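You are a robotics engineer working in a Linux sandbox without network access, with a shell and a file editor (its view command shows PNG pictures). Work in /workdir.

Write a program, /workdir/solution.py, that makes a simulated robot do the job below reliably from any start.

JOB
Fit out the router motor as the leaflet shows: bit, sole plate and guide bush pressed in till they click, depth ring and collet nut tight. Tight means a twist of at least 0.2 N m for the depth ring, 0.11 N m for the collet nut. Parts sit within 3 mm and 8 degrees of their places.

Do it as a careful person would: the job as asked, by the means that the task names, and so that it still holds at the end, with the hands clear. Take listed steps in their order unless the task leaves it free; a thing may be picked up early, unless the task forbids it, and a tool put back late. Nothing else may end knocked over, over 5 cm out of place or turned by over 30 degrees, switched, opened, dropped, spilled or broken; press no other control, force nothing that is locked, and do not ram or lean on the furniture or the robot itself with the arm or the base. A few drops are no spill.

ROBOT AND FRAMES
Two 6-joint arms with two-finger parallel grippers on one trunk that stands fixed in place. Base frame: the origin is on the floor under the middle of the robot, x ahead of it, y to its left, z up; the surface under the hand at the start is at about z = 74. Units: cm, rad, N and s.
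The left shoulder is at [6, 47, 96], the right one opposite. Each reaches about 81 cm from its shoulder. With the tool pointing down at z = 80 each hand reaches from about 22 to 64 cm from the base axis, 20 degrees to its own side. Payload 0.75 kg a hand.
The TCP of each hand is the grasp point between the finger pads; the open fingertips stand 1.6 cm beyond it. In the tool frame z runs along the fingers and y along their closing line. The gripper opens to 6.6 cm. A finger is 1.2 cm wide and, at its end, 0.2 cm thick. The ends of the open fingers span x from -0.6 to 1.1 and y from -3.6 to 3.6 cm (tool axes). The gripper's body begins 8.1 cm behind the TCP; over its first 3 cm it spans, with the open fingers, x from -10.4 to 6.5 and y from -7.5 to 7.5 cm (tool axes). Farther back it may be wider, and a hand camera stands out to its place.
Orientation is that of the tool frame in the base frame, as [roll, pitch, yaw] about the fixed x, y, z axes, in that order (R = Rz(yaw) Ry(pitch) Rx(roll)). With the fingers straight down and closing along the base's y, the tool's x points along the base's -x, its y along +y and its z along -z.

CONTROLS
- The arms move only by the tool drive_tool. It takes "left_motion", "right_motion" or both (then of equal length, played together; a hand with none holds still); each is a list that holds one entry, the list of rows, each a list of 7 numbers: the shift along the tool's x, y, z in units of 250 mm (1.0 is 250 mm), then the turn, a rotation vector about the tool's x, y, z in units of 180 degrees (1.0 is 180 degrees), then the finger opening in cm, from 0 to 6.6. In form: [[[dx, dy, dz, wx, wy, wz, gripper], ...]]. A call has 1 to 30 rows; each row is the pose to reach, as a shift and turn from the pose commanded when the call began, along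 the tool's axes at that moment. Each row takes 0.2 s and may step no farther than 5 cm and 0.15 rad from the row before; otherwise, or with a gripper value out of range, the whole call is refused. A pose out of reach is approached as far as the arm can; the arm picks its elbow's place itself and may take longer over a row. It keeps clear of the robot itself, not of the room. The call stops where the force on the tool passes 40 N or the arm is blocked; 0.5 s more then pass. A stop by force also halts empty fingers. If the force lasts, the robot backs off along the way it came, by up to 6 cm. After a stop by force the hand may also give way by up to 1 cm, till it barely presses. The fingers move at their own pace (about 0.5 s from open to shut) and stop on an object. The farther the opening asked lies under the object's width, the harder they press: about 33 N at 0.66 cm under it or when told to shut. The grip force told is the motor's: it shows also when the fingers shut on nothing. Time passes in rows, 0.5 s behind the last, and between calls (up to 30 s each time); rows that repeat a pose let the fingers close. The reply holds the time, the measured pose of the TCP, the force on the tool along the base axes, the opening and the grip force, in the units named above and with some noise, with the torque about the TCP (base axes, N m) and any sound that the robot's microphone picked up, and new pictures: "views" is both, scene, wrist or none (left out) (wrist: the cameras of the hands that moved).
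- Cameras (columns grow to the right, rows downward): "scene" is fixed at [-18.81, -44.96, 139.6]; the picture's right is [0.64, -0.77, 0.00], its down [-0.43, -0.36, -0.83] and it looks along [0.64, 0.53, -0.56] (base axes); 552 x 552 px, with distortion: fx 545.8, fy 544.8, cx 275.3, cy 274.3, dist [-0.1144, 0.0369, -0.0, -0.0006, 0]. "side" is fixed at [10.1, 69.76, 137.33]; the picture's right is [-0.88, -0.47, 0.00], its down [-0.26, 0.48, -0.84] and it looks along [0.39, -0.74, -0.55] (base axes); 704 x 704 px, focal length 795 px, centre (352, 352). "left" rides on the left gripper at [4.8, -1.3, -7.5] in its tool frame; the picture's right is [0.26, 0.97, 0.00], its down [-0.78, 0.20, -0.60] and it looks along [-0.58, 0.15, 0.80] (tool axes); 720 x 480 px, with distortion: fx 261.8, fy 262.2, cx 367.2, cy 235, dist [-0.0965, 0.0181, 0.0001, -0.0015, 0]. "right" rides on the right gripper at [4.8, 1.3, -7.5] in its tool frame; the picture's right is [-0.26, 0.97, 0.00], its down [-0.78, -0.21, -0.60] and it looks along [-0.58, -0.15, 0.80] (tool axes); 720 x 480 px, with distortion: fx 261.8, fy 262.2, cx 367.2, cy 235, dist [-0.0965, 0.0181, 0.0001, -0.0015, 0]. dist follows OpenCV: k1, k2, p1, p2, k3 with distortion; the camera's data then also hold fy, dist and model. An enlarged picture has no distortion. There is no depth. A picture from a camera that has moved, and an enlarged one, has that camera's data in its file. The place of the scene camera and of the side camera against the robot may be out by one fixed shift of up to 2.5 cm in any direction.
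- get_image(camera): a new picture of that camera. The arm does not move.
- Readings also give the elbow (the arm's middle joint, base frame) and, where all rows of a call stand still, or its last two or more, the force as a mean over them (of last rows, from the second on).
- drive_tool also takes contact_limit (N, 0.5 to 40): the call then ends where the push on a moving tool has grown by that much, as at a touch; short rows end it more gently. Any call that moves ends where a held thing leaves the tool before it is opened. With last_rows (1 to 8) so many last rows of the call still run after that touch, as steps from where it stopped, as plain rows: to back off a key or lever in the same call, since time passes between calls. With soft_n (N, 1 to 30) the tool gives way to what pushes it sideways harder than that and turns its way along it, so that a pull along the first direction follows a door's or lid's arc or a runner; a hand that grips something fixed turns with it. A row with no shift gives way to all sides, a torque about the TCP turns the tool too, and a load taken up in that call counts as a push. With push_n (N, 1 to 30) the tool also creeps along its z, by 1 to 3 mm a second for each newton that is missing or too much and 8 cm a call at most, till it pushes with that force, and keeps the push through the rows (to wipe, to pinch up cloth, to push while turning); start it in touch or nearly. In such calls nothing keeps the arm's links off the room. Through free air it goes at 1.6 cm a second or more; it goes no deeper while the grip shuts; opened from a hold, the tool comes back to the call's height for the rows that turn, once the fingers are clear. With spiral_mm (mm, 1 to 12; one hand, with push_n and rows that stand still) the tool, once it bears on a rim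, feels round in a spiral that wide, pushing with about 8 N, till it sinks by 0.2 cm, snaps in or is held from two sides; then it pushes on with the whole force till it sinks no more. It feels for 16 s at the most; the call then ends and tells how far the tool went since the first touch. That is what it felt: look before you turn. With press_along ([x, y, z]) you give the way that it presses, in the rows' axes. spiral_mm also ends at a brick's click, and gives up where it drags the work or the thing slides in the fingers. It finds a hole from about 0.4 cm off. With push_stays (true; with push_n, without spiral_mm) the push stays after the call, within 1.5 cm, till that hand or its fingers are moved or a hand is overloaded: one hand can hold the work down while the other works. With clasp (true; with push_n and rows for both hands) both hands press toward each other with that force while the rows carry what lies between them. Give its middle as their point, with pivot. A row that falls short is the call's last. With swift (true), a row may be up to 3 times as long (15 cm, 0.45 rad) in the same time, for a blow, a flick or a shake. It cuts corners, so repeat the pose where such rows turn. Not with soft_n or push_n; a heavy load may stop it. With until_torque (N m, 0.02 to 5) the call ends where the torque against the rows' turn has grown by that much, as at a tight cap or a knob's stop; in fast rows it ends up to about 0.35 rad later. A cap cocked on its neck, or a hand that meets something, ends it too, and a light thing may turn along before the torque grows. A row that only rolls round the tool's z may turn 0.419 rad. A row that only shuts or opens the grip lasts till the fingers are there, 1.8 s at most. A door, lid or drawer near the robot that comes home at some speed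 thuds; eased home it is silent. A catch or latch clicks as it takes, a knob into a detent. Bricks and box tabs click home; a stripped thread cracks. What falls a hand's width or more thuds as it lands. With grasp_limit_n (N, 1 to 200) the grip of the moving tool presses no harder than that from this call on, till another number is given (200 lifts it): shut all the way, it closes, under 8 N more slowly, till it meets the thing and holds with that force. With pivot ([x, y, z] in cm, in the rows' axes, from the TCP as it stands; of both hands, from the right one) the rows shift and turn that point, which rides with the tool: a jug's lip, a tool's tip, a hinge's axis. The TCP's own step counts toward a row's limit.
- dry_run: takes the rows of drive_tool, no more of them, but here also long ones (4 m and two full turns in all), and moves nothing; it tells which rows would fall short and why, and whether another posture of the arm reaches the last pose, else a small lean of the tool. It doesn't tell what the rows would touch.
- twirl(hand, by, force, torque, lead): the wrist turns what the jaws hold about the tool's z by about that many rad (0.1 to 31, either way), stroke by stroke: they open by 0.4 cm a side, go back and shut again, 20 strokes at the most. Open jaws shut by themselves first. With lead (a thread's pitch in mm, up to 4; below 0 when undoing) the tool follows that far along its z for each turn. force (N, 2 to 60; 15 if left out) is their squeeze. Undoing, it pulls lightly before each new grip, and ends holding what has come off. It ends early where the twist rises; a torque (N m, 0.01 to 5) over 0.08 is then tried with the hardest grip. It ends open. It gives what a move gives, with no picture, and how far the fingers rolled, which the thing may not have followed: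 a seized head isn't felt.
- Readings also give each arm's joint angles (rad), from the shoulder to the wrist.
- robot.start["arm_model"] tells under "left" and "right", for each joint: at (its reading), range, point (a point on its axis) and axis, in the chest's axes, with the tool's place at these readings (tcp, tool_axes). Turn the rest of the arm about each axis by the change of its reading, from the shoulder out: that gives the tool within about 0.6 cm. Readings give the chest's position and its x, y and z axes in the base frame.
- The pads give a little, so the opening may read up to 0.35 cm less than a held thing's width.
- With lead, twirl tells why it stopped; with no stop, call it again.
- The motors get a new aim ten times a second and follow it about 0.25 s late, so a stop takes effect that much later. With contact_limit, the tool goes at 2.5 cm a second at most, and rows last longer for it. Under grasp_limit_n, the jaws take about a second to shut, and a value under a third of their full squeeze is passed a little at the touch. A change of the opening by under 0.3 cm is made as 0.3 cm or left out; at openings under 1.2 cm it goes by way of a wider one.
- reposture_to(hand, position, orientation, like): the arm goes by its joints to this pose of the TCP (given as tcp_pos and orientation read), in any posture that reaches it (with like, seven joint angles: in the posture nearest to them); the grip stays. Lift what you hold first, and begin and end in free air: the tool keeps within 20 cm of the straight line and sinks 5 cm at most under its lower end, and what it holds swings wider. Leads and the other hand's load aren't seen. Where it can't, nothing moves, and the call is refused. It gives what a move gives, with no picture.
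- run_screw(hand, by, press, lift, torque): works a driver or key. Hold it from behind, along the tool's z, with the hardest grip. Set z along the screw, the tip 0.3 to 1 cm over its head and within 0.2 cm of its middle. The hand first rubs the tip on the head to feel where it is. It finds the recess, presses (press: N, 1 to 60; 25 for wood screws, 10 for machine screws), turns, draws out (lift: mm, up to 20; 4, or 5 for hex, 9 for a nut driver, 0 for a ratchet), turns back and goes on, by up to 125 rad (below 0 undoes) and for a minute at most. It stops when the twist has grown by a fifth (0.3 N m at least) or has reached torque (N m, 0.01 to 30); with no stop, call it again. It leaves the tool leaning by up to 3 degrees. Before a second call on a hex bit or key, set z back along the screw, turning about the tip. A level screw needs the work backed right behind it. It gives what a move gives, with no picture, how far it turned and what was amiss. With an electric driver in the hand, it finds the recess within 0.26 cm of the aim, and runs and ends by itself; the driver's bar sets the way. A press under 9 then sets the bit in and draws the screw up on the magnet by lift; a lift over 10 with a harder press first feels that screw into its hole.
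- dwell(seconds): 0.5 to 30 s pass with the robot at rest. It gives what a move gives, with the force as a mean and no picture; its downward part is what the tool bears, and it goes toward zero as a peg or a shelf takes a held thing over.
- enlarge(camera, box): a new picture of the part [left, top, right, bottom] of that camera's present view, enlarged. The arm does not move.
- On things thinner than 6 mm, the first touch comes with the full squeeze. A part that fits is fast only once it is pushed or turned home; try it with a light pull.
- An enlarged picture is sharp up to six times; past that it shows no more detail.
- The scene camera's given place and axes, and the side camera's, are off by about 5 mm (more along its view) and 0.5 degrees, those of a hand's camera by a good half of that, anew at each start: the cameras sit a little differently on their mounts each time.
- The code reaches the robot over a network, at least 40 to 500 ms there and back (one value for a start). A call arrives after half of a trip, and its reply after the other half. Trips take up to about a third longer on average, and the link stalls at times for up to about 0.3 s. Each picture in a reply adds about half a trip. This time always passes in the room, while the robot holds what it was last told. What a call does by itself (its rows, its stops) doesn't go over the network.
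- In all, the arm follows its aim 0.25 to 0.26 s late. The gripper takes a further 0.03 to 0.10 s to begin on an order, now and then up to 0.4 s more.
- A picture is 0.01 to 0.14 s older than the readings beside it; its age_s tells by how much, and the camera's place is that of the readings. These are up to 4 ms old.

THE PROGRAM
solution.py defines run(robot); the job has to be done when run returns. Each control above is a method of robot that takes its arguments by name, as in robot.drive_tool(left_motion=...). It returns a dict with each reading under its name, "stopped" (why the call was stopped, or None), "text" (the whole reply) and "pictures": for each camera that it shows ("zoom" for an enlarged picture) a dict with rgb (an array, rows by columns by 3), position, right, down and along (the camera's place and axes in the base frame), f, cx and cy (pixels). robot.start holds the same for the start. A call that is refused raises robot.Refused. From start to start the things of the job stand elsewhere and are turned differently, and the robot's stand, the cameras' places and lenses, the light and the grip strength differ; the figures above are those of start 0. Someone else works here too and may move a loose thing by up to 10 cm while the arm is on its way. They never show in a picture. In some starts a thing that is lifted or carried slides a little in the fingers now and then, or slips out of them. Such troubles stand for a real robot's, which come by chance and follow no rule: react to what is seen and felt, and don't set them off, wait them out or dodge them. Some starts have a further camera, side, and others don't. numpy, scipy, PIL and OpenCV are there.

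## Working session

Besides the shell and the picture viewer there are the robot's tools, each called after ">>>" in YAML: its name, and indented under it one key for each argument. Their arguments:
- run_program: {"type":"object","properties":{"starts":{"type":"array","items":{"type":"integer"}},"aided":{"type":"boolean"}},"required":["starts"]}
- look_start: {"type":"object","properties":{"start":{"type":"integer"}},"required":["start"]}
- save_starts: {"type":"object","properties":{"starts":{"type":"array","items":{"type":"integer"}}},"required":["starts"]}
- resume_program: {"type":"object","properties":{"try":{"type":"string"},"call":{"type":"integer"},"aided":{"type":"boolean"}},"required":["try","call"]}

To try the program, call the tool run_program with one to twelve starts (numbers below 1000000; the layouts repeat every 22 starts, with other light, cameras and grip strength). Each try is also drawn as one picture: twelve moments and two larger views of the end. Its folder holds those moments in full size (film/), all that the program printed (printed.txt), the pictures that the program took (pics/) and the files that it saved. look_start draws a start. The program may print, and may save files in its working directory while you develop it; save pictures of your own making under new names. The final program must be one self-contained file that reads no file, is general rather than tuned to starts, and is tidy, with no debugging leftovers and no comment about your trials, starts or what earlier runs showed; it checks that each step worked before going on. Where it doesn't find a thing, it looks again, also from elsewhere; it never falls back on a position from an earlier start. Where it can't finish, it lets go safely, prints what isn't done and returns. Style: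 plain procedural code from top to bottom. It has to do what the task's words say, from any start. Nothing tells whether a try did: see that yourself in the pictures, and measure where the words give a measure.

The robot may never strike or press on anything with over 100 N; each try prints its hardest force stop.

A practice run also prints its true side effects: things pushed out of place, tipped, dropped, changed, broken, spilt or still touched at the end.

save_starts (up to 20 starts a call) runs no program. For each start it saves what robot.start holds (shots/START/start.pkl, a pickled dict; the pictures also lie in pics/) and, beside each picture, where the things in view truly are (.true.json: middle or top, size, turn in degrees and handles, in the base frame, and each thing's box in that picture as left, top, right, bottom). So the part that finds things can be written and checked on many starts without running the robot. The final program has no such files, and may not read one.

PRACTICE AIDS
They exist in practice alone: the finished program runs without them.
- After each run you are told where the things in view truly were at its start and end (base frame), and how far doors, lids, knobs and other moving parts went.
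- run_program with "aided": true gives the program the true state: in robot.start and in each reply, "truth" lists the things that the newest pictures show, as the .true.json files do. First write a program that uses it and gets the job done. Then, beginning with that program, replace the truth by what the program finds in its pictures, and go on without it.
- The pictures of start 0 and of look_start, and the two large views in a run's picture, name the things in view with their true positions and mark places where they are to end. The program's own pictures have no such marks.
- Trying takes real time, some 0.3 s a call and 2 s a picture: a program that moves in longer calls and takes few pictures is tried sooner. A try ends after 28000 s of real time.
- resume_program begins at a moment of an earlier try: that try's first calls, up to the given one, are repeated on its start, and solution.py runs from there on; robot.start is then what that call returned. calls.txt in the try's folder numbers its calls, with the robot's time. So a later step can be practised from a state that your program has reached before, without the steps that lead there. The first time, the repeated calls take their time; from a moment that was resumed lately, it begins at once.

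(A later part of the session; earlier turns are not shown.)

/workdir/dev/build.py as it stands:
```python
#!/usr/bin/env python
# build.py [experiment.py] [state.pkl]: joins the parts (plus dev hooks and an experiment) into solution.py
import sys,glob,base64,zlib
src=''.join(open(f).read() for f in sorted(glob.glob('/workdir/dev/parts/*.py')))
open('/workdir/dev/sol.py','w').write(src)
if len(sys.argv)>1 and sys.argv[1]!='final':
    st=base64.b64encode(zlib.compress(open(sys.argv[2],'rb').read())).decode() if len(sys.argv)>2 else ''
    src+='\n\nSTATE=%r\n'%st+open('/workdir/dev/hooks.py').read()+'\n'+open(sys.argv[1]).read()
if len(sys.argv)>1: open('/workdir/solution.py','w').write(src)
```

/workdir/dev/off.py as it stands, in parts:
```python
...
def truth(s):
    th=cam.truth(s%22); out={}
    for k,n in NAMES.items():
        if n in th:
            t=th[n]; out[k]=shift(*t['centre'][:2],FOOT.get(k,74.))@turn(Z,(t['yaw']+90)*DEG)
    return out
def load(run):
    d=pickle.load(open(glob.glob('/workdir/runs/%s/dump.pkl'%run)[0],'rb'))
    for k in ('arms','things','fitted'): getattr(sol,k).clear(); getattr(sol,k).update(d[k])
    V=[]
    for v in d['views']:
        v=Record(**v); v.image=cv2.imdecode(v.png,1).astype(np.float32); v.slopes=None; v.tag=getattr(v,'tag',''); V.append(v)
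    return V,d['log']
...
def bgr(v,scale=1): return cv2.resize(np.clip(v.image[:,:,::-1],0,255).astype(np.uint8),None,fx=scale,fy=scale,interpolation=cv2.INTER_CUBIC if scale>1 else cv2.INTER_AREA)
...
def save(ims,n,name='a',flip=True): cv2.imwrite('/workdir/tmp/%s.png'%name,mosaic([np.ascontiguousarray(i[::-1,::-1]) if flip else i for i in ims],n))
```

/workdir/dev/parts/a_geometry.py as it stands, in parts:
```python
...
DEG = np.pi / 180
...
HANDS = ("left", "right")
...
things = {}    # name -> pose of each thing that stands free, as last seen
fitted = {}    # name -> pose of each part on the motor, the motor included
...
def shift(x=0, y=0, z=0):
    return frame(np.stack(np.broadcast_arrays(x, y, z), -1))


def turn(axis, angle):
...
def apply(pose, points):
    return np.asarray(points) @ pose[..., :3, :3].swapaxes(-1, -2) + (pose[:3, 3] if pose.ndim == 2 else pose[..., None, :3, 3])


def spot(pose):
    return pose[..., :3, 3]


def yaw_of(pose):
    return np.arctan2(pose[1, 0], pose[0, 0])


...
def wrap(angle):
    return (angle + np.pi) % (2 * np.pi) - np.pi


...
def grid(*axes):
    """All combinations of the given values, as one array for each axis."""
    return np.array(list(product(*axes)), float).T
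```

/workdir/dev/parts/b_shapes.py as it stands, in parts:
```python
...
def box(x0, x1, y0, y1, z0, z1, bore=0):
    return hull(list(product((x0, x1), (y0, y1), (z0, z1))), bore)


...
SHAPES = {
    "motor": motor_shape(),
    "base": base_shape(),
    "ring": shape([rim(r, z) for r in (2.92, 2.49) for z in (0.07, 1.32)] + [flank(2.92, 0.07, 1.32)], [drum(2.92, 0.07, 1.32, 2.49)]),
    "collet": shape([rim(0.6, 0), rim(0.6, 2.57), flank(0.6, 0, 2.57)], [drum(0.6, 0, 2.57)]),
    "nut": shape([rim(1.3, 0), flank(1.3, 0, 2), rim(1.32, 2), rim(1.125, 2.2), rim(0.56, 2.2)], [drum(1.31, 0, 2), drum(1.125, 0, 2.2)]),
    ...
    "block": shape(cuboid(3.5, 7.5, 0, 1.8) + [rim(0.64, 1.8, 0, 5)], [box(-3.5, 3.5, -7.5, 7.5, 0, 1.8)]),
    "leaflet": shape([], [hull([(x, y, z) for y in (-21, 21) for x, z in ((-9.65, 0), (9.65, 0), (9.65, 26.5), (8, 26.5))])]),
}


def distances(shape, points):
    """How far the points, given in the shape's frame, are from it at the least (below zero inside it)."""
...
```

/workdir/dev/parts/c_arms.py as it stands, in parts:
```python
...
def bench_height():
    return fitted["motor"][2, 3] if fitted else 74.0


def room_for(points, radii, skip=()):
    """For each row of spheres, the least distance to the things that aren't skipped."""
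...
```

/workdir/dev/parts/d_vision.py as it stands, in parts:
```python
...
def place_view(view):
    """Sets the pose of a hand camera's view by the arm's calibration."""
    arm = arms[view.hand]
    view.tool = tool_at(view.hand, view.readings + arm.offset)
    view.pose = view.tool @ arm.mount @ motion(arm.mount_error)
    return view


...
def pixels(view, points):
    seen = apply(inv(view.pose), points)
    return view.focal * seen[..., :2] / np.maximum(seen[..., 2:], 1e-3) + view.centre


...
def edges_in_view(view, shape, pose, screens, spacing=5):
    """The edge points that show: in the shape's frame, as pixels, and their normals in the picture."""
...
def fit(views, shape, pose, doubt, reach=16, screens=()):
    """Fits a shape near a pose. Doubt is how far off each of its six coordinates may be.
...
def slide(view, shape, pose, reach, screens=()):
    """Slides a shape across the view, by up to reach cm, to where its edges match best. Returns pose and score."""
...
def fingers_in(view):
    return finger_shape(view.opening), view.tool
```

View /workdir/tmp/a.png

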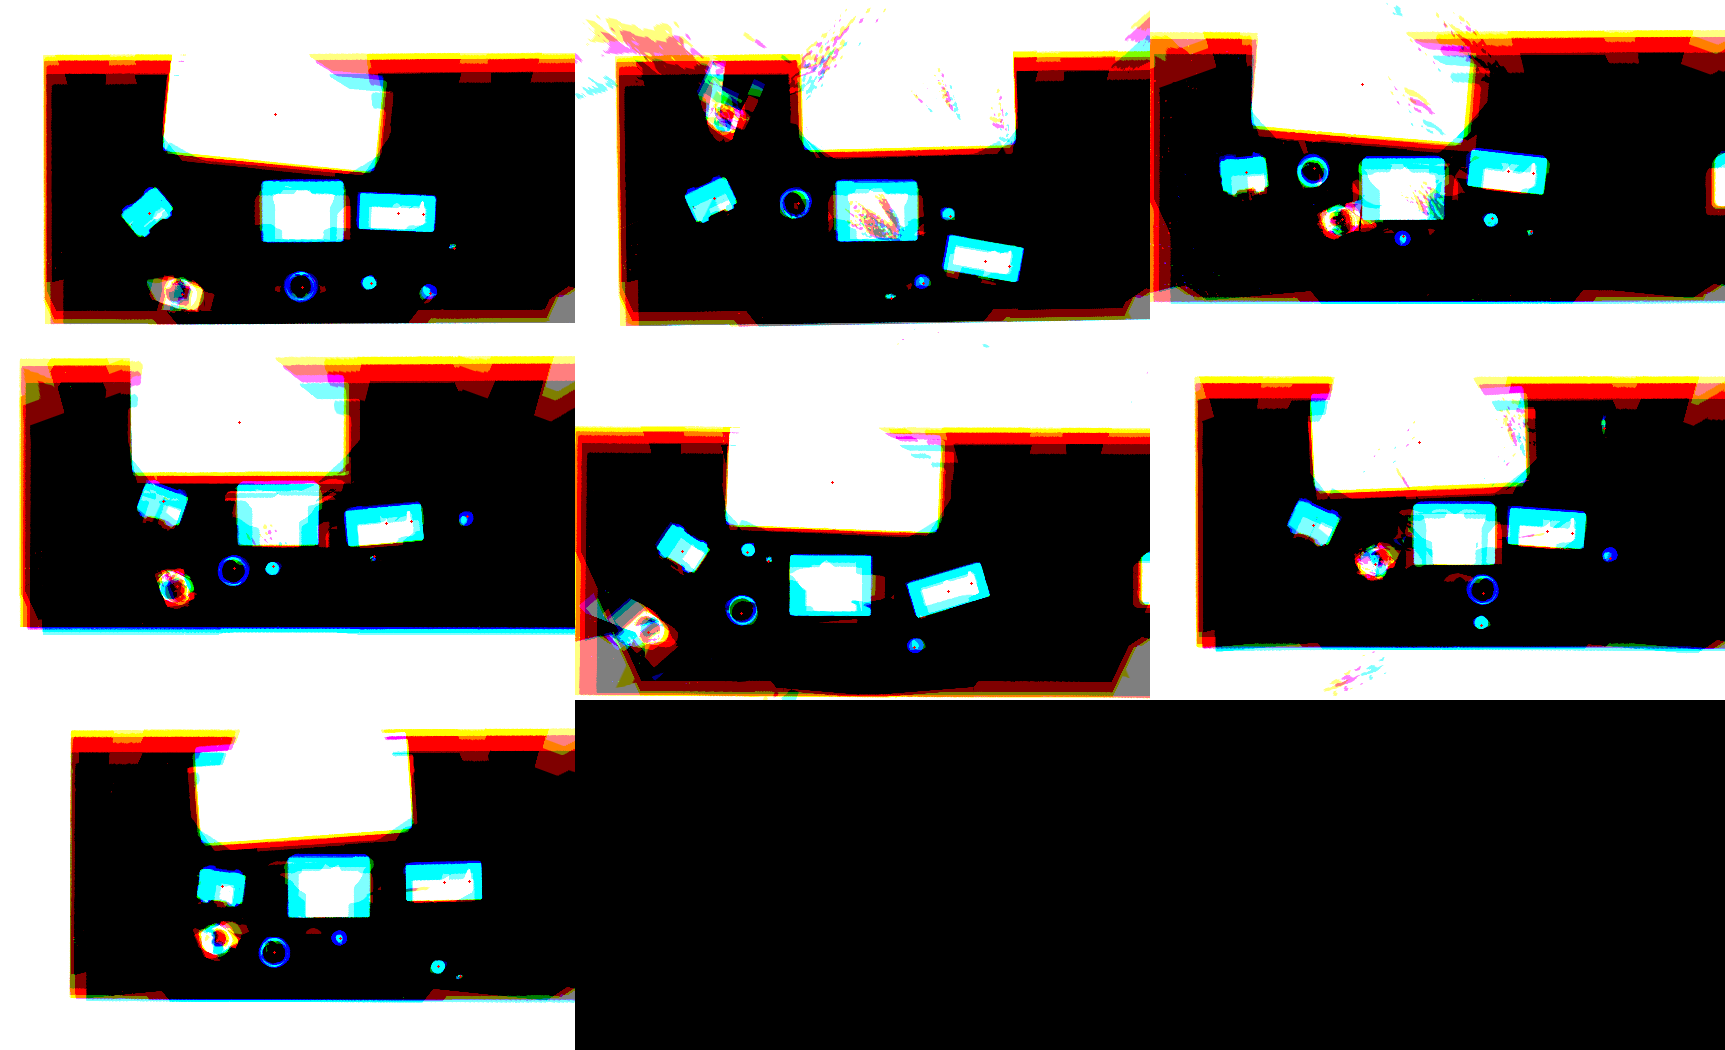

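```bash
cd /workdir/dev && cat > parts/f_survey.py <<'EOF'


# ---------------------------------------------------------------- finding the parts

CELL = 0.2
MAP_X, MAP_Y = np.arange(18, 92, CELL), np.arange(-52, 56, CELL)
FOOT = {"sole": 1.4, "bit": 0.4, "shield": 0.5}       # above the bench, in rest or block
FOOTPRINT = {"block": (9, 17), "sole": (6, 13), "base": (4.5, 13), "ring": (4.5, 7.5), "nut": (1.8, 4), "bush": (1.8, 4), "collet": (0.2, 2.6)}
TURNS = {"base": 360, "sole": 180, "block": 360}      # degrees after which a thing looks the same again
LOOKOUTS = ((30, 20, -10, 0), (30, 20, -10, 28), (48, 26, -90, 25), (48, 28, -90, 0), (48, 42, -80, -8), (40, 40, 0, 15))
bench = Record(clear=None)    # for each cell of the map, how far it is from anything but bare bench


def bare_bench(views):
    """For each view of one camera, which pixels show the green bench."""
    hues = [cv2.medianBlur(np.log((view.image[..., 1:2] + 4) / (view.image[..., ::2] + 4))[..., [0, 1, 1]], 5)[..., :2] for view in views]
    samples = np.vstack([hue[::8, ::8].reshape(-1, 2) for hue in hues])
    green = np.median(samples[samples[:, 0] > 0.6 * np.percentile(samples[:, 0], 90)], axis=0)
    masks = []
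    for view, hue in zip(views, hues):
        mask = (norm(hue - green, axis=2) < 0.17).astype(np.float32)
        usual = cv2.blur(view.image[..., 1] * mask, (61, 61)) / (cv2.blur(mask, (61, 61)) + 1e-6)
        masks.append(mask * (view.image[..., 1] > 0.68 * usual))
    return masks


def occupied_cells(views, masks, height):
    """The cells of the map in which, at this height, hardly any view looks through to the bench."""
    cells = np.stack(np.meshgrid(MAP_X, MAP_Y, bench_height() + height, indexing="ij"), -1)[:, :, 0]
    through = seen = 0
    for view, mask in zip(views, masks):
        at = pixels(view, cells).astype(np.float32)
        through = through + cv2.remap(mask, at, None, cv2.INTER_LINEAR)
        seen = seen + cv2.remap(np.ones_like(mask), at, None, cv2.INTER_LINEAR)
    return (through < 0.25 * seen + 0.01).astype(np.uint8)


def cell_at(points):
    rows, columns = np.round((points[..., 0] - MAP_X[0]) / CELL), np.round((points[..., 1] - MAP_Y[0]) / CELL)
    return np.clip(rows, 0, len(MAP_X) - 1).astype(int), np.clip(columns, 0, len(MAP_Y) - 1).astype(int)


def place_leaflet(occupied):
    """Finds the leaflet's stand behind the motor, and the wall behind that, by their footprints."""
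    front = np.array([(-9.65, y, 0) for y in np.linspace(-20, 20, 21)])
    ends = np.array([(x, y, 0) for x in np.linspace(-8, 0, 5) for y in (-21, 21)])
    inward = np.vstack([np.tile((1, 0, 0), (len(front), 1)), -np.sign(ends) * (0, 1, 0)])
    x, y, yaw = grid(np.arange(14, 30, 0.7), np.arange(-18, 18, 0.7), np.arange(-12, 13, 2) * DEG)
    poses = fitted["motor"] @ shift(x, y) @ turn(Z, yaw)
    inside, outside = (occupied[cell_at(apply(poses, np.vstack([front, ends]) + step * inward))].mean(1) for step in (0.6, -0.6))
    things["leaflet"] = poses[np.argmax(inside - outside)]
    things["wall"] = shift(MAP_X[np.flatnonzero(occupied.mean(1) < 0.7).max()], 0, bench_height())


def screens_for(view, name):
    """What may hide the named thing in a view."""
    return [fingers_in(view)] + [(SHAPES[other], pose) for other, pose in {**things, **fitted}.items() if other not in (name, "wall")]


def match(views, name, poses, doubt, reach=12):
    """Fits a thing from each of the poses in the views that show it best. Returns the best score and pose."""
    shape, middle = SHAPES[name], apply(poses[0], SHAPES[name].middle)

    def worth(view):
        inside = (abs(pixels(view, middle) - (360, 240)) < (350, 230)).all()
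        return inside and len(edges_in_view(view, shape, poses[0], screens_for(view, name))[0])

    views = [view for view in sorted(views, key=worth, reverse=True)[:3] if worth(view)]
    if not views:
        return 0.0, poses[0]
    if len(poses) > 4:
        poses = sorted(poses, key=lambda pose: -sum(slide(view, shape, pose, 1, screens_for(view, name))[1] for view in views))[:4]
    results = []
    for pose in poses:
        fits = [fit([view], shape, pose, doubt, reach, screens_for(view, name)) for view in views]
        results.append((np.mean([found for _, found, _ in fits]), max(fits, key=lambda result: result[1])[0]))
    return max(results, key=lambda result: result[0])


def standing(pose, name):
    """The pose of a thing that stands upright where the given pose is."""
    return shift(pose[0, 3], pose[1, 3], bench_height() + FOOT.get(name, 0)) @ turn(Z, yaw_of(pose))


def identify(views, wanted):
    """Maps the bench from views of both cameras, and tells the wanted things by their outlines."""
    views = sorted(views, key=lambda view: view.hand)
    masks = sum((bare_bench([view for view in views if view.hand == hand]) for hand in HANDS), [])
    low, high = occupied_cells(views, masks, 0.5), occupied_cells(views, masks, 1.8)
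    bench.clear = cv2.distanceTransform(1 - cv2.morphologyEx(low, cv2.MORPH_OPEN, np.ones((3, 3))), cv2.DIST_L2, 3) * CELL
    place_leaflet(low)
    cells = np.stack(np.meshgrid(MAP_X, MAP_Y, bench_height() + 0.5, indexing="ij"), -1).reshape(-1, 3)
    loose = (low | high) * (room_for(cells[:, None], 0.0).reshape(low.shape) > 0.8) * (MAP_X[:, None] < things["wall"][0, 3] - 3.5)
    patches = []
    for contour in cv2.findContours(cv2.morphologyEx(loose.astype(np.uint8), cv2.MORPH_CLOSE, np.ones((3, 3))), cv2.RETR_LIST, cv2.CHAIN_APPROX_NONE)[0]:
        (column, row), radius = cv2.minEnclosingCircle(contour)
        patches.append((MAP_X[0] + row * CELL, MAP_Y[0] + column * CELL, (2 * radius + 1) * CELL))
    for name, (least, most) in FOOTPRINT.items():
        options = [(0.0, None)]
        for x, y, width in patches:
            place = standing(shift(x, y), name)
            if name in wanted and least < width < most and room_for(spot(place)[None] + (0, 0, 0.7), 0.0) > 0.6:
                poses = place @ turn(Z, np.arange(0, TURNS.get(name, 1), 10) * DEG)
                options.append(match(views, name, poses, (0.6, 0.6, 0.1, 0.005, 0.005, 0.15)))
        score, pose = max(options, key=lambda option: option[0])
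        print(name, [(round(float(s), 2), spot(p)[:2].round(0)) for s, p in options[1:]])
        if score > 0.4:
            things[name] = standing(pose, name)
EOF
python - <<'EOF'
import re
p='/workdir/dev/parts/b_shapes.py'; s=open(p).read()
s=s.replace('''(8, 26.5))])]),
''','''(8, 26.5))])]),
    "wall": shape([], [box(0, 10, -90, 90, 0, 80)]),
''')
open(p,'w').write(s)
EOF
python build.py; cat > t.py <<'EOF'
from off import *
import time
for run in ('009_start0','010_start2','010_start7','010_start12','010_start15','010_start20','010_start21'):
    V,_=load(run); S=[place_view(v) for v in V if v.tag=='survey']; t=time.time(); print('==',run)
    identify(S,list(FOOTPRINT)); tr=truth(int(run.split('start')[1]))
    print('%.1fs'%(time.time()-t),{k:(tuple((spot(things[k])-spot(T))[:2].round(1).tolist()),round(np.degrees(wrap(yaw_of(things[k])-yaw_of(T)))) if k in TURNS or k=='leaflet' else 0) if k in things else None for k,T in tr.items() if k not in('bit','shield')})
EOF
python t.py
```

```text
== 009_start0
block [(0.37, array([48., 31.])), (0.34, array([32., 24.]))]
sole [(0.34, array([ 60., -16.])), (0.8, array([47., 30.])), (0.39, array([33., -0.])), (0.44, array([32., 24.]))]
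base [(0.36, array([ 61., -15.])), (0.3, array([48., 30.])), (0.32, array([33., -0.])), (0.32, array([33., -0.])), (0.68, array([31., 24.]))]
ring [(0.27, array([ 61., -16.])), (0.81, array([33., -0.])), (0.81, array([33., -0.]))]
nut [(0.31, array([ 71., -17.])), (0.33, array([ 66., -17.])), (0.36, array([50.,  8.])), (0.81, array([ 33., -14.])), (0.35, array([32., 23.])), (0.47, array([ 31., -26.]))]
bush [(0.24, array([ 71., -17.])), (0.28, array([ 66., -16.])), (0.37, array([50.,  8.])), (0.29, array([32., 23.])), (0.75, array([ 32., -26.]))]
collet [(0.32, array([75., 27.])), (0.27, array([73., 27.])), (0.31, array([ 73., -17.])), (0.32, array([ 71., -17.])), (0.41, array([ 69., -17.])), (0.37, array([50.,  8.])), (0.82, array([ 41., -31.])), (0.3, array([32., 23.])), (0.33, array([31., 23.]))]
7.9s {'collet': ((0.2, 0.2), 0), 'base': ((-0.1, 0.3), 1), 'ring': ((0.2, 0.1), 0), 'nut': ((0.0, 0.3), 0), 'sole': ((0.0, 0.4), 1), 'bush': ((0.2, 0.2), 0), 'block': None, 'leaflet': ((0.1, 0.3), 0)}
== 010_start2
block [(0.33, array([69., 32.])), (0.34, array([69., 15.])), (0.31, array([50., 33.]))]
sole [(0.34, array([49., 15.])), (0.79, array([50., 33.]))]
base [(0.33, array([49., 16.])), (0.35, array([49., 15.])), (0.23, array([50., 33.]))]
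ring [(0.8, array([49., 16.])), (0.8, array([49., 16.]))]
nut [(0.33, array([71., 24.])), (0.28, array([67., 29.])), (0.81, array([ 47., -15.])), (0.54, array([ 33., -10.])), (0.4, array([31., -4.]))]
bush [(0.3, array([72., 24.])), (0.34, array([67., 29.])), (0.81, array([ 34., -10.])), (0.46, array([30., -2.]))]
collet [(0.35, array([67., 30.])), (0.43, array([67., 29.])), (0.38, array([51.,  8.])), (0.82, array([31., -3.]))]
5.6s {'collet': ((0.4, 0.3), 0), 'base': None, 'ring': ((0.0, 0.6), 0), 'nut': ((0.3, 0.3), 0), 'sole': ((-0.1, 0.6), 0), 'bush': ((0.4, 0.2), 0), 'block': None}
== 010_start7
block [(0.42, array([71., -4.])), (0.38, array([55., 41.])), (0.37, array([46., 20.]))]
sole [(0.39, array([56., 27.])), (0.79, array([55., 41.]))]
base [(0.41, array([56., 27.])), (0.41, array([56., 27.])), (0.42, array([55.,  0.])), (0.29, array([55., 41.]))]
ring [(0.74, array([56., 27.])), (0.74, array([56., 27.])), (0.38, array([54.,  0.]))]
nut [(0.22, array([78., 40.])), (0.46, array([46., 22.])), (0.39, array([ 43., -16.])), (0.53, array([42.,  9.]))]
bush [(0.31, array([78., 40.])), (0.43, array([46., 22.])), (0.45, array([ 44., -16.]))]
collet [(0.0, array([80., 39.])), (0.41, array([80., 40.])), (0.15, array([74., 40.])), (0.52, array([61.,  5.])), (0.48, array([61.,  3.])), (0.44, array([61., -0.])), (0.52, array([56., 18.]))]
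6.7s {'collet': ((12.6, 34.1), 0), 'base': ((8.5, -21.6), 50), 'ring': ((-0.5, 0.2), 0), 'nut': ((-4.1, 17.8), 0), 'sole': ((-0.5, 0.2), 1), 'bush': ((1.2, -25.1), 0), 'block': ((15.1, 7.5), 67), 'leaflet': ((-0.7, 0.3), 1)}
== 010_start12
block [(0.38, array([ 75., -10.])), (0.44, array([60., 27.])), (0.84, array([ 55., -17.])), (0.44, array([43., 24.]))]
sole [(0.82, array([59., 27.])), (0.46, array([46., 13.])), (0.49, array([42., 24.]))]
base [(0.43, array([59., 28.])), (0.46, array([46., 13.])), (0.47, array([46., 13.])), (0.8, array([42., 25.]))]
ring [(0.82, array([46., 13.])), (0.82, array([46., 13.]))]
nut [(0.58, array([ 56., -33.])), (0.8, array([46.,  5.])), (0.4, array([41., 25.]))]
bush [(0.8, array([ 56., -33.])), (0.4, array([42., 25.]))]
collet [(0.47, array([84., 34.])), (0.48, array([81., 34.])), (0.47, array([80., 34.])), (0.46, array([75., 34.])), (0.44, array([65., -9.])), (0.5, array([60., -5.])), (0.83, array([ 48., -15.]))]
7.2s {'collet': ((-0.5, 0.3), 0), 'base': ((-0.5, 0.3), 0), 'ring': ((-0.4, 0.2), 0), 'nut': ((-0.5, 0.2), 0), 'sole': ((-0.5, 0.2), 180), 'bush': ((-0.3, 0.2), 0), 'block': ((-0.5, 0.2), 0), 'leaflet': ((-1.1, 0.1), 0)}
== 010_start15
block [(0.26, array([ 61., -13.])), (0.35, array([50., 38.])), (0.34, array([35., 48.]))]
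sole [(0.3, array([ 60., -13.])), (0.79, array([50., 38.])), (0.32, array([38., 27.]))]
base [(0.19, array([ 68., -14.])), (0.34, array([ 60., -13.])), (0.28, array([50., 38.])), (0.3, array([38., 26.])), (0.3, array([38., 26.]))]
ring [(0.22, array([ 68., -14.])), (0.78, array([38., 27.])), (0.77, array([38., 27.]))]
nut [(0.81, array([50., 25.])), (0.36, array([48., 20.])), (0.51, array([31., -8.]))]
bush [(0.37, array([48., 21.])), (0.82, array([31., -8.]))]
collet [(0.48, array([53.,  0.])), (0.53, array([53., -4.])), (0.78, array([48., 21.])), (0.4, array([48., -0.]))]
7.4s {'collet': ((0.4, -0.2), 0), 'base': None, 'ring': ((0.4, -0.1), 0), 'nut': ((0.4, -0.2), 0), 'sole': ((0.5, -0.3), 179), 'bush': ((0.3, -0.3), 0), 'block': None, 'leaflet': ((0.3, -0.2), 0)}
== 010_start20
block [(0.27, array([ 73., -16.])), (0.37, array([56., 27.])), (0.35, array([50., 12.]))]
sole [(0.78, array([55., 27.])), (0.38, array([42., -7.]))]
base [(0.35, array([55., 27.])), (0.37, array([42., -7.])), (0.37, array([42., -7.]))]
ring [(0.8, array([42., -7.])), (0.81, array([42., -7.]))]
nut [(0.41, array([ 56., -10.])), (0.56, array([ 49., -32.])), (0.78, array([35., -6.]))]
bush [(0.4, array([56., -9.])), (0.74, array([ 49., -32.]))]
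collet [(0.34, array([78., 28.])), (0.32, array([76., 28.])), (0.45, array([ 56., -10.]))]
5.7s {'collet': ((-18.0, 21.0), 0), 'base': None, 'ring': ((0.5, -0.0), 0), 'nut': ((0.4, 0.1), 0), 'sole': ((0.5, 0.0), -179), 'bush': ((0.6, 0.1), 0), 'block': None, 'leaflet': ((0.3, 0.1), 0)}
== 010_start21
block [(0.34, array([52., 16.])), (0.37, array([43., 15.]))]
sole [(0.77, array([52., 16.])), (0.44, array([43., 15.])), (0.37, array([40.,  4.]))]
base [(0.28, array([52., 15.])), (0.37, array([43., 15.])), (0.32, array([39.,  5.])), (0.32, array([39.,  5.]))]
ring [(0.74, array([39.,  5.])), (0.75, array([39.,  5.]))]
nut [(0.39, array([55.,  3.])), (0.4, array([43., 16.])), (0.6, array([42., -8.])), (0.83, array([ 37., -28.]))]
bush [(0.29, array([54.,  2.])), (0.41, array([43., 16.])), (0.83, array([42., -8.]))]
collet [(0.55, array([62., -1.])), (0.46, array([ 57., -15.])), (0.48, array([47.,  3.])), (0.83, array([ 35., -32.]))]
6.4s {'collet': ((-0.1, 0.2), 0), 'base': None, 'ring': ((-0.1, 0.0), 0), 'nut': ((0.0, 0.1), 0), 'sole': ((-0.2, 0.1), 180), 'bush': ((0.1, 0.2), 0), 'block': None}
```

```bash
cd /workdir/dev && python - <<'EOF'
p='/workdir/dev/parts/f_survey.py'; s=open(p).read()
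a=s.index('def occupied_cells'); b=s.index('def cell_at')
s=s[:a]+'''def filled(views, masks, height):
    """For each cell of the map, how surely it is filled at this height: no view looks through it to the bench."""
    cells = np.stack(np.meshgrid(MAP_X, MAP_Y, bench_height() + height, indexing="ij"), -1)[:, :, 0]
    through = seen = 0
    for view, mask in zip(views, masks):
        at = pixels(view, cells).astype(np.float32)
        through = through + cv2.remap(mask, at, None, cv2.INTER_LINEAR)
        seen = seen + cv2.remap(np.ones_like(mask), at, None, cv2.INTER_LINEAR)
    return np.exp(-3 * through / (seen + 0.01))


'''+s[b:]
a=s.index('def identify')
s=s[:a]+'''def likely_places(fill, name, count):
    """The poses at which the map looks most like the thing's footprint with bare bench round it."""
    length, width, bore = FOOTPRINT[name]
    span = np.arange(-1, 1.001, 1 / np.ceil((length + 2) / CELL)) * np.ceil((length + 2) / CELL) * CELL
    x, y = np.meshgrid(span, span, indexing="ij")
    yaws, responses = np.arange(0, 180 if width else 1, 10) * DEG, []
    for yaw in yaws:
        beyond = np.hypot(x, y) - length
        if width:
            beyond = np.maximum(abs(x * np.cos(yaw) + y * np.sin(yaw)) - width, abs(y * np.cos(yaw) - x * np.sin(yaw)) - length)
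        inside = (beyond < 0) & (np.hypot(x, y) >= bore)
        around = (beyond > 0.25) & (beyond < 1.2) | (np.hypot(x, y) < bore - 0.5)
        responses.append(cv2.filter2D(fill, -1, inside / inside.sum() - around / around.sum()))
    best, places = np.max(responses, 0), []
    for _ in range(8 * count):
        row, column = np.unravel_index(best.argmax(), best.shape)
        place = standing(shift(MAP_X[row], MAP_Y[column]) @ turn(Z, yaws[np.argmax([one[row, column] for one in responses])]), name)
        cv2.circle(best, (int(column), int(row)), int((length + 1) / CELL), -1, -1)
        if room_for(spot(place)[None] + (0, 0, 0.7), 0.0, (name,)) > 0.7 * (width or length):
            places.append(place)
    return places[:count]


def identify(views, wanted):
    """Maps the bench from views of both cameras, and tells the wanted things by their outlines."""
    views = sorted(views, key=lambda view: view.hand)
    masks = sum((bare_bench([view for view in views if view.hand == hand]) for hand in HANDS), [])
    low, middle, high = (filled(views, masks, height) for height in (0.3, 1.1, 2.0))
    bench.clear = cv2.distanceTransform((np.minimum(low, middle) < 0.6).astype(np.uint8), cv2.DIST_L2, 3) * CELL
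    place_leaflet(low > 0.7)
    for name in FOOTPRINT:
        if name in wanted:
            fill = low if name in ("bush", "block") else (low + middle) / 2 if name in ("ring", "sole") else (low + middle + high) / 3
            options = []
            for place in likely_places(fill, name, 6):
                options.append(match(views, name, place @ turn(Z, np.array(TURNS.get(name, [0])) * DEG), (0.6, 0.6, 0.1, 0.005, 0.005, 0.15)))
                if options[-1][0] > 0.72:
                    break
            score, pose = max(options, key=lambda option: option[0], default=(0, None))
            print(name, [round(float(s), 2) for s, p in options], end=' ')
            if score > 0.62:
                things[name] = standing(pose, name)
'''
a=s.index('FOOTPRINT = '); b=s.index('LOOKOUTS')
s=s[:a]+'''FOOTPRINT = {"block": (7.5, 3.5, 0), "sole": (4.5, 3.1, 0), "ring": (2.95, 0, 2.4), "base": (2.95, 0, 0),   # half length or radius,
             "nut": (1.3, 0, 0), "bush": (1.45, 0, 0), "collet": (0.6, 0, 0)}                              # half width, bore
TURNS = {"base": range(0, 360, 10), "block": (0, 180)}   # headings that a footprint leaves open
'''+s[b:]
open(p,'w').write(s)
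EOF
python build.py; python t.py
```

```text
== 009_start0
block [0.82] sole [0.8] ring [0.81] base [0.32, 0.49, 0.23, 0.39, 0.24, 0.46] nut [0.81] bush [0.75] collet [0.82] 6.1s {'collet': ((0.2, 0.2), 0), 'base': None, 'ring': ((0.1, 0.3), 0), 'nut': ((0.0, 0.3), 0), 'sole': ((0.0, 0.4), 0), 'bush': ((0.2, 0.2), 0), 'block': ((0.2, 0.1), 1), 'leaflet': ((0.1, 0.3), 0)}
== 010_start2
block [0.84] sole [0.79] ring [0.8] base [0.74] nut [0.81] bush [0.81] collet [0.82] 2.5s {'collet': ((0.4, 0.3), 0), 'base': ((-0.0, 0.8), 1), 'ring': ((0.1, 0.6), 0), 'nut': ((0.3, 0.3), 0), 'sole': ((-0.1, 0.6), 0), 'bush': ((0.4, 0.2), 0), 'block': ((0.5, 0.3), 1)}
== 010_start7
block [0.82] sole [0.79] ring [0.74] base [0.4, 0.46, 0.33, 0.35, 0.28, 0.36] nut [0.8] bush [0.81] collet [0.85] 5.2s {'collet': ((-0.4, 0.1), 0), 'base': None, 'ring': ((-0.5, 0.2), 0), 'nut': ((-0.4, 0.2), 0), 'sole': ((-0.5, 0.2), 0), 'bush': ((-0.3, 0.1), 0), 'block': ((-0.3, 0.3), 0), 'leaflet': ((-0.0, 0.4), 1)}
== 010_start12
block [0.84] sole [0.82] ring [0.82] base [0.8] nut [0.8] bush [0.81] collet [0.82] 2.5s {'collet': ((-0.5, 0.3), 0), 'base': ((-0.5, 0.3), 0), 'ring': ((-0.4, 0.2), 0), 'nut': ((-0.5, 0.2), 0), 'sole': ((-0.5, 0.2), 0), 'bush': ((-0.3, 0.2), 0), 'block': ((-0.5, 0.2), 0), 'leaflet': ((-0.4, 0.1), 0)}
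== 010_start15
block [0.85] sole [0.79] ring [0.77] base [0.32, 0.3, 0.2, 0.17, 0.36, 0.22] nut [0.81] bush [0.81] collet [0.78] 4.5s {'collet': ((0.4, -0.2), 0), 'base': None, 'ring': ((0.4, -0.1), 0), 'nut': ((0.4, -0.2), 0), 'sole': ((0.6, -0.2), 0), 'bush': ((0.3, -0.3), 0), 'block': ((0.3, -0.2), 0), 'leaflet': ((0.3, -0.2), 0)}
== 010_start20
block [0.82] sole [0.78] ring [0.81] base [0.78] nut [0.78] bush [0.74] collet [0.69, 0.46, 0.46, 0.56, 0.55, 0.62] 2.7s {'collet': ((0.8, -0.0), 0), 'base': ((0.6, -0.1), 0), 'ring': ((0.5, -0.0), 0), 'nut': ((0.4, 0.1), 0), 'sole': ((0.5, 0.0), 0), 'bush': ((0.6, 0.1), 0), 'block': ((0.6, 0.1), 0), 'leaflet': ((0.3, 0.1), 0)}
== 010_start21
block [0.84] sole [0.79] ring [0.75] base [0.78] nut [0.83] bush [0.83] collet [0.84] 2.5s {'collet': ((-0.0, 0.1), 0), 'base': ((0.1, 0.0), 0), 'ring': ((-0.1, 0.0), 0), 'nut': ((0.0, 0.1), 0), 'sole': ((-0.1, 0.1), 0), 'bush': ((0.1, 0.2), 0), 'block': ((0.1, 0.2), 0)}
```

```bash
cd /workdir/dev && cat > t2.py <<'EOF'
from off import *
ims=[]
for run in ('009_start0','010_start2','010_start7','010_start15','010_start20','010_start21'):
    V,_=load(run); S=sorted([place_view(v) for v in V if v.tag=='survey'],key=lambda v:v.hand); tr=truth(int(run.split('start')[1]))
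    masks = sum((bare_bench([view for view in S if view.hand == hand]) for hand in HANDS), [])
    F={h:filled(S,masks,h) for h in (.3,1.1,2,3,4,6,8.8)}
    place_leaflet(F[.3]>.7)
    for hs in ((.3,1.1,2),(2,3,4),(.3,2,4,6,8.8),(4,8.8)):
        pl=likely_places(np.mean([F[h] for h in hs],0),'base',3); print(run,hs,[(spot(p)-spot(tr['base']))[:2].round(1) for p in pl])
    r,c=cell_at(spot(tr['base'])); row=[]
    for h in F:
        f=np.pad(F[h],60)[r:r+120,c:c+120]; row.append(cv2.resize((f*255).astype(np.uint8),None,fx=2,fy=2)[...,None].repeat(3,2))
    v=max(S,key=lambda v:len(edges_in_view(v,SHAPES['base'],tr['base'],screens_for(v,'base'))[0])); u=pixels(v,apply(tr['base'],(0,0,5))).astype(int)
    row.append(np.pad(bgr(v),((120,120),(120,120),(0,0)))[u[1]:u[1]+240,u[0]:u[0]+240])
    ims+=row
save(ims,8,flip=False)
EOF
python t2.py
```

```text
009_start0 (0.3, 1.1, 2) [array([17.6,  5.1]), array([14.8,  8.5]), array([ 17.6, -37.7])]
009_start0 (2, 3, 4) [array([17. ,  5.5]), array([ 16.4, -48.1]), array([ 15.6, -38.7])]
009_start0 (0.3, 2, 4, 6, 8.8) [array([0.8, 3.5]), array([-0.8, -2.3]), array([ 15. , -47.9])]
009_start0 (4, 8.8) [array([1. , 3.5]), array([-0.8, -2.9]), array([ 15.6, -47.5])]
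010_start2 (0.3, 1.1, 2) [array([-15.7,   1.8]), array([-17.7,   5.8]), array([-26.3, -45.6])]
010_start2 (2, 3, 4) [array([-16.3,   2.2]), array([-28.7, -55.4]), array([-27.3, -46.2])]
010_start2 (0.3, 2, 4, 6, 8.8) [array([-17.9,   5.6]), array([-28.5, -45.6]), array([-16.1,   2. ])]
010_start2 (4, 8.8) [array([-29.1, -55. ]), array([-1.3, -1.6]), array([-27.9, -46.4])]
010_start7 (0.3, 1.1, 2) [array([ 9.3, 17.4]), array([ 8.1, 21.6]), array([  8.7, -27.8])]
010_start7 (2, 3, 4) [array([ 8.3, 17.4]), array([  9.3, -38.8]), array([  8.7, -28.6])]
010_start7 (0.3, 2, 4, 6, 8.8) [array([-1.1,  2.6]), array([ 8.1, 17.4]), array([  7.5, -38. ])]
010_start7 (4, 8.8) [array([-1.1,  2.6]), array([ 7.3, 17.8]), array([-19.5, -73.6])]
010_start15 (0.3, 1.1, 2) [array([15.5, -8.8]), array([17.9, -5. ]), array([-15.5,  10.2])]
010_start15 (2, 3, 4) [array([15.3, -8.6]), array([-15.5, -97.2]), array([  9.5, -65. ])]
010_start15 (0.3, 2, 4, 6, 8.8) [array([-15.5, -92.2]), array([-15.5, -97. ]), array([15.1, -8.4])]
010_start15 (4, 8.8) [array([-1.3, -2. ]), array([-15.5, -92. ]), array([2.9, 2.2])]
010_start20 (0.3, 1.1, 2) [array([-0. ,  0.7]), array([ 9.2, 14.5]), array([ 7. , 10.7])]
010_start20 (2, 3, 4) [array([ 7.2, 10.7]), array([-0.2,  0.9]), array([  7.4, -39.7])]
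010_start20 (0.3, 2, 4, 6, 8.8) [array([-0.4,  1.3]), array([ 6.6, 11.1]), array([ 1.8, -1.9])]
010_start20 (4, 8.8) [array([-0.8,  1.9]), array([ 1.6, -1.7]), array([ 6.6, 11.3])]
010_start21 (0.3, 1.1, 2) [array([0.1, 0.2]), array([10.9,  1.6]), array([10.1, -3. ])]
010_start21 (2, 3, 4) [array([ 9.9, -2. ]), array([ 10.5, -40.6]), array([ 12.3, -50.2])]
010_start21 (0.3, 2, 4, 6, 8.8) [array([ 1.3, -2.8]), array([-0.7,  2.2]), array([ 10.5, -50. ])]
010_start21 (4, 8.8) [array([ 1.1, -2.4]), array([-1.1,  2.8]), array([ 9.5, -1.2])]
```

View /workdir/tmp/a.png

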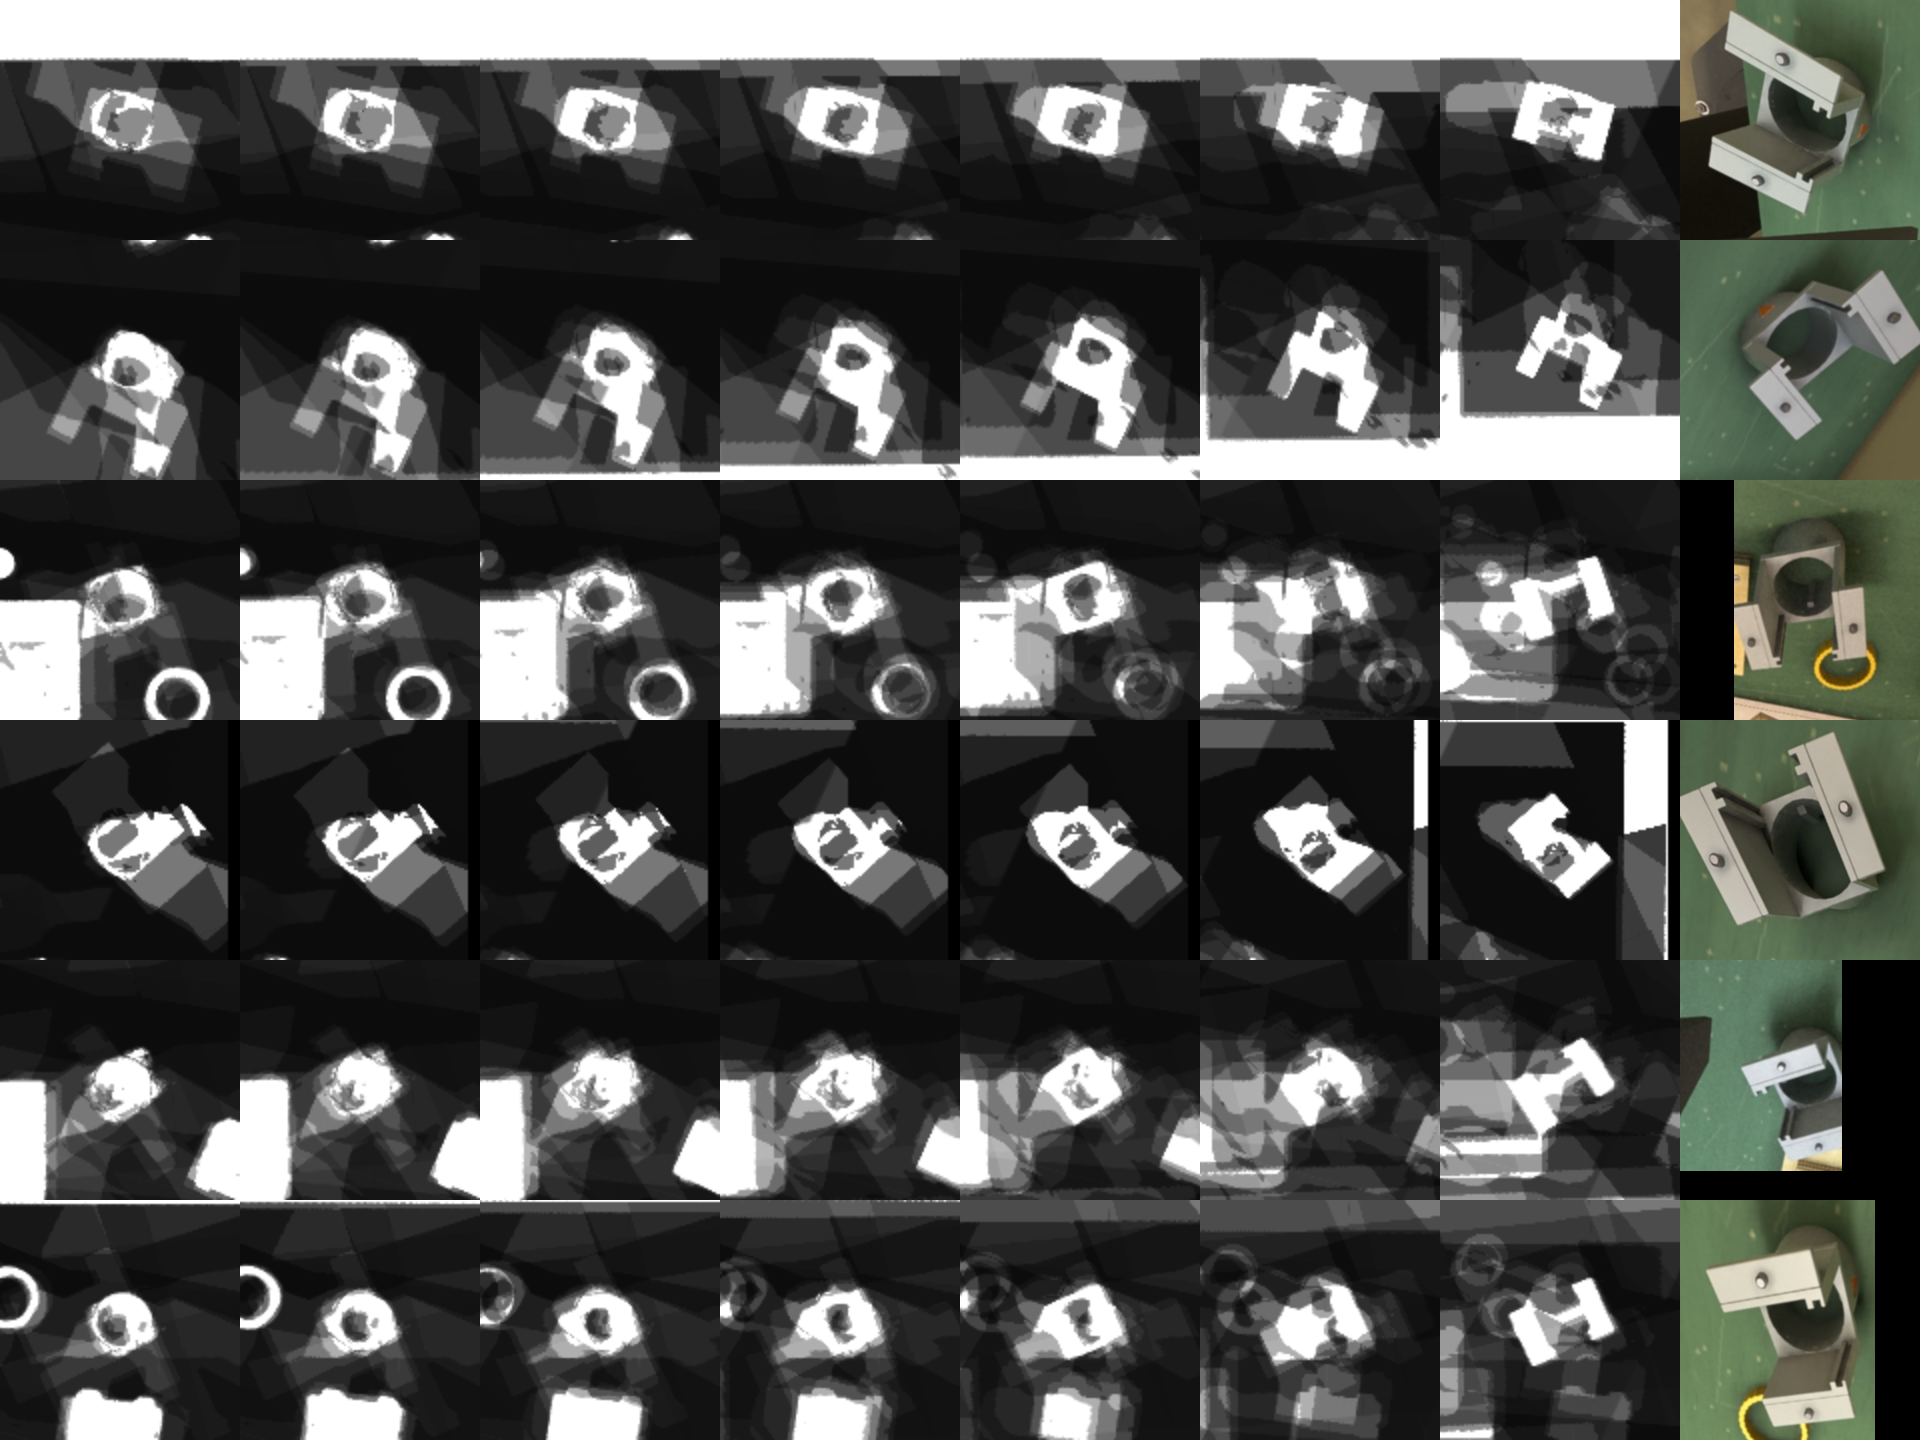

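```bash
cd /workdir/dev && python - <<'EOF'
p='/workdir/dev/parts/f_survey.py'; s=open(p).read()
a=s.index('def likely_places')
s=s[:a]+'''def likely_places(fills, name, count):
    """The poses at which the map, level by level, looks most like the thing with free space round it."""
    shape, (levels, yaws, _) = SHAPES[name], SOUGHT[name]
    span = np.arange(-int(shape.size / CELL) - 7, int(shape.size / CELL) + 8) * CELL
    poses, responses = standing(np.eye(4), name) @ turn(Z, np.array(yaws) * DEG), 0
    for level in levels:
        cells = np.stack(np.meshgrid(span, span, bench_height() + level, indexing="ij"), -1).reshape(-1, 3)
        away = np.array([distances(shape, apply(inv(pose), cells)).reshape(len(span), -1) for pose in poses])
        inside, around = away < 0.05, (away > 0.3) & (away < 1.2)
        responses += np.array([cv2.filter2D(fills[level], -1, a / a.sum() - b / b.sum()) for a, b in zip(inside, around)])
    best, places = responses.max(0), []
    for _ in range(8 * count):
        row, column = np.unravel_index(best.argmax(), best.shape)
        place = shift(MAP_X[row], MAP_Y[column]) @ poses[responses[:, row, column].argmax()]
        cv2.circle(best, (int(column), int(row)), int(shape.size / 2 / CELL) + 3, -9, -1)
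        if room_for(np.vstack([spot(place), apply(place, shape.corners)]), 0.0, (name,)) > -0.2:
            places.append(place)
    return places[:count]


def identify(views, wanted):
    """Maps the bench from views of both cameras, and tells the wanted things by their outlines."""
    views = sorted(views, key=lambda view: view.hand)
    masks = sum((bare_bench([view for view in views if view.hand == hand]) for hand in HANDS), [])
    fills = {level: filled(views, masks, level) for level in (0.3, 1.1, 1.7, 3.9, 8.85)}
    bench.clear = cv2.distanceTransform((np.minimum(fills[0.3], fills[1.1]) < 0.6).astype(np.uint8), cv2.DIST_L2, 3) * CELL
    place_leaflet(fills[0.3] > 0.7)
    for name, (_, _, ends) in SOUGHT.items():
        score, pose = 0.62, None
        sc=[]
        for place in likely_places(fills, name, 6) if name in wanted else ():
            option = match(views, name, place @ turn(Z, np.array(ends) * DEG), (0.6, 0.6, 0.1, 0.005, 0.005, 0.15))
            sc.append(round(float(option[0]),2))
            if option[0] > score:
                score, pose = option
            if score > 0.72:
                break
        print(name,sc,end=' ')
        if pose is not None:
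            things[name] = standing(pose, name)
'''
a=s.index('FOOTPRINT = '); b=s.index('LOOKOUTS')
s=s[:a]+'''HEADINGS = range(0, 180, 10)
SOUGHT = {    # the levels of the map that show a thing, the headings tried there, and the turns that they leave open
    "block": ((0.3, 1.1), HEADINGS, (0, 180)), "sole": ((1.7,), HEADINGS, (0,)), "ring": ((0.3, 1.1), (0,), (0,)),
    "base": ((1.7, 3.9, 8.85), HEADINGS, (0, 180)), "nut": ((0.3, 1.1, 1.7), (0,), (0,)), "bush": ((0.3, 1.1), (0,), (0,)),
    "collet": ((0.3, 1.1, 1.7), (0,), (0,))}
'''+s[b:]
s=s.replace('''    if len(poses) > 4:
        poses = sorted(poses, key=lambda pose: -sum(slide(view, shape, pose, 1, screens_for(view, name))[1] for view in views))[:4]
''','')
s=s.replace('''fits = [fit([view], shape, pose, doubt, reach, screens_for(view, name)) for view in views]''','''fits = [fit([view], shape, pose, doubt, reach, screens_for(view, name)) for view in views]''')
open(p,'w').write(s)
EOF
sed -i 's/list(FOOTPRINT)/list(SOUGHT)/' t.py; python build.py; python t.py
```

```text
== 009_start0
block [0.82] sole [0.8] ring [0.81] base [0.79] nut [0.81] bush [0.75] collet [0.82] Traceback (most recent call last):
  File "/workdir/dev/t.py", line 6, in <module>
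    print('%.1fs'%(time.time()-t),{k:(tuple((spot(things[k])-spot(T))[:2].round(1).tolist()),round(np.degrees(wrap(yaw_of(things[k])-yaw_of(T)))) if k in TURNS or k=='leaflet' else 0) if k in things else None for k,T in tr.items() if k not in('bit','shield')})
                                                                                                                                                          ^^^^^
NameError: name 'TURNS' is not defined
```

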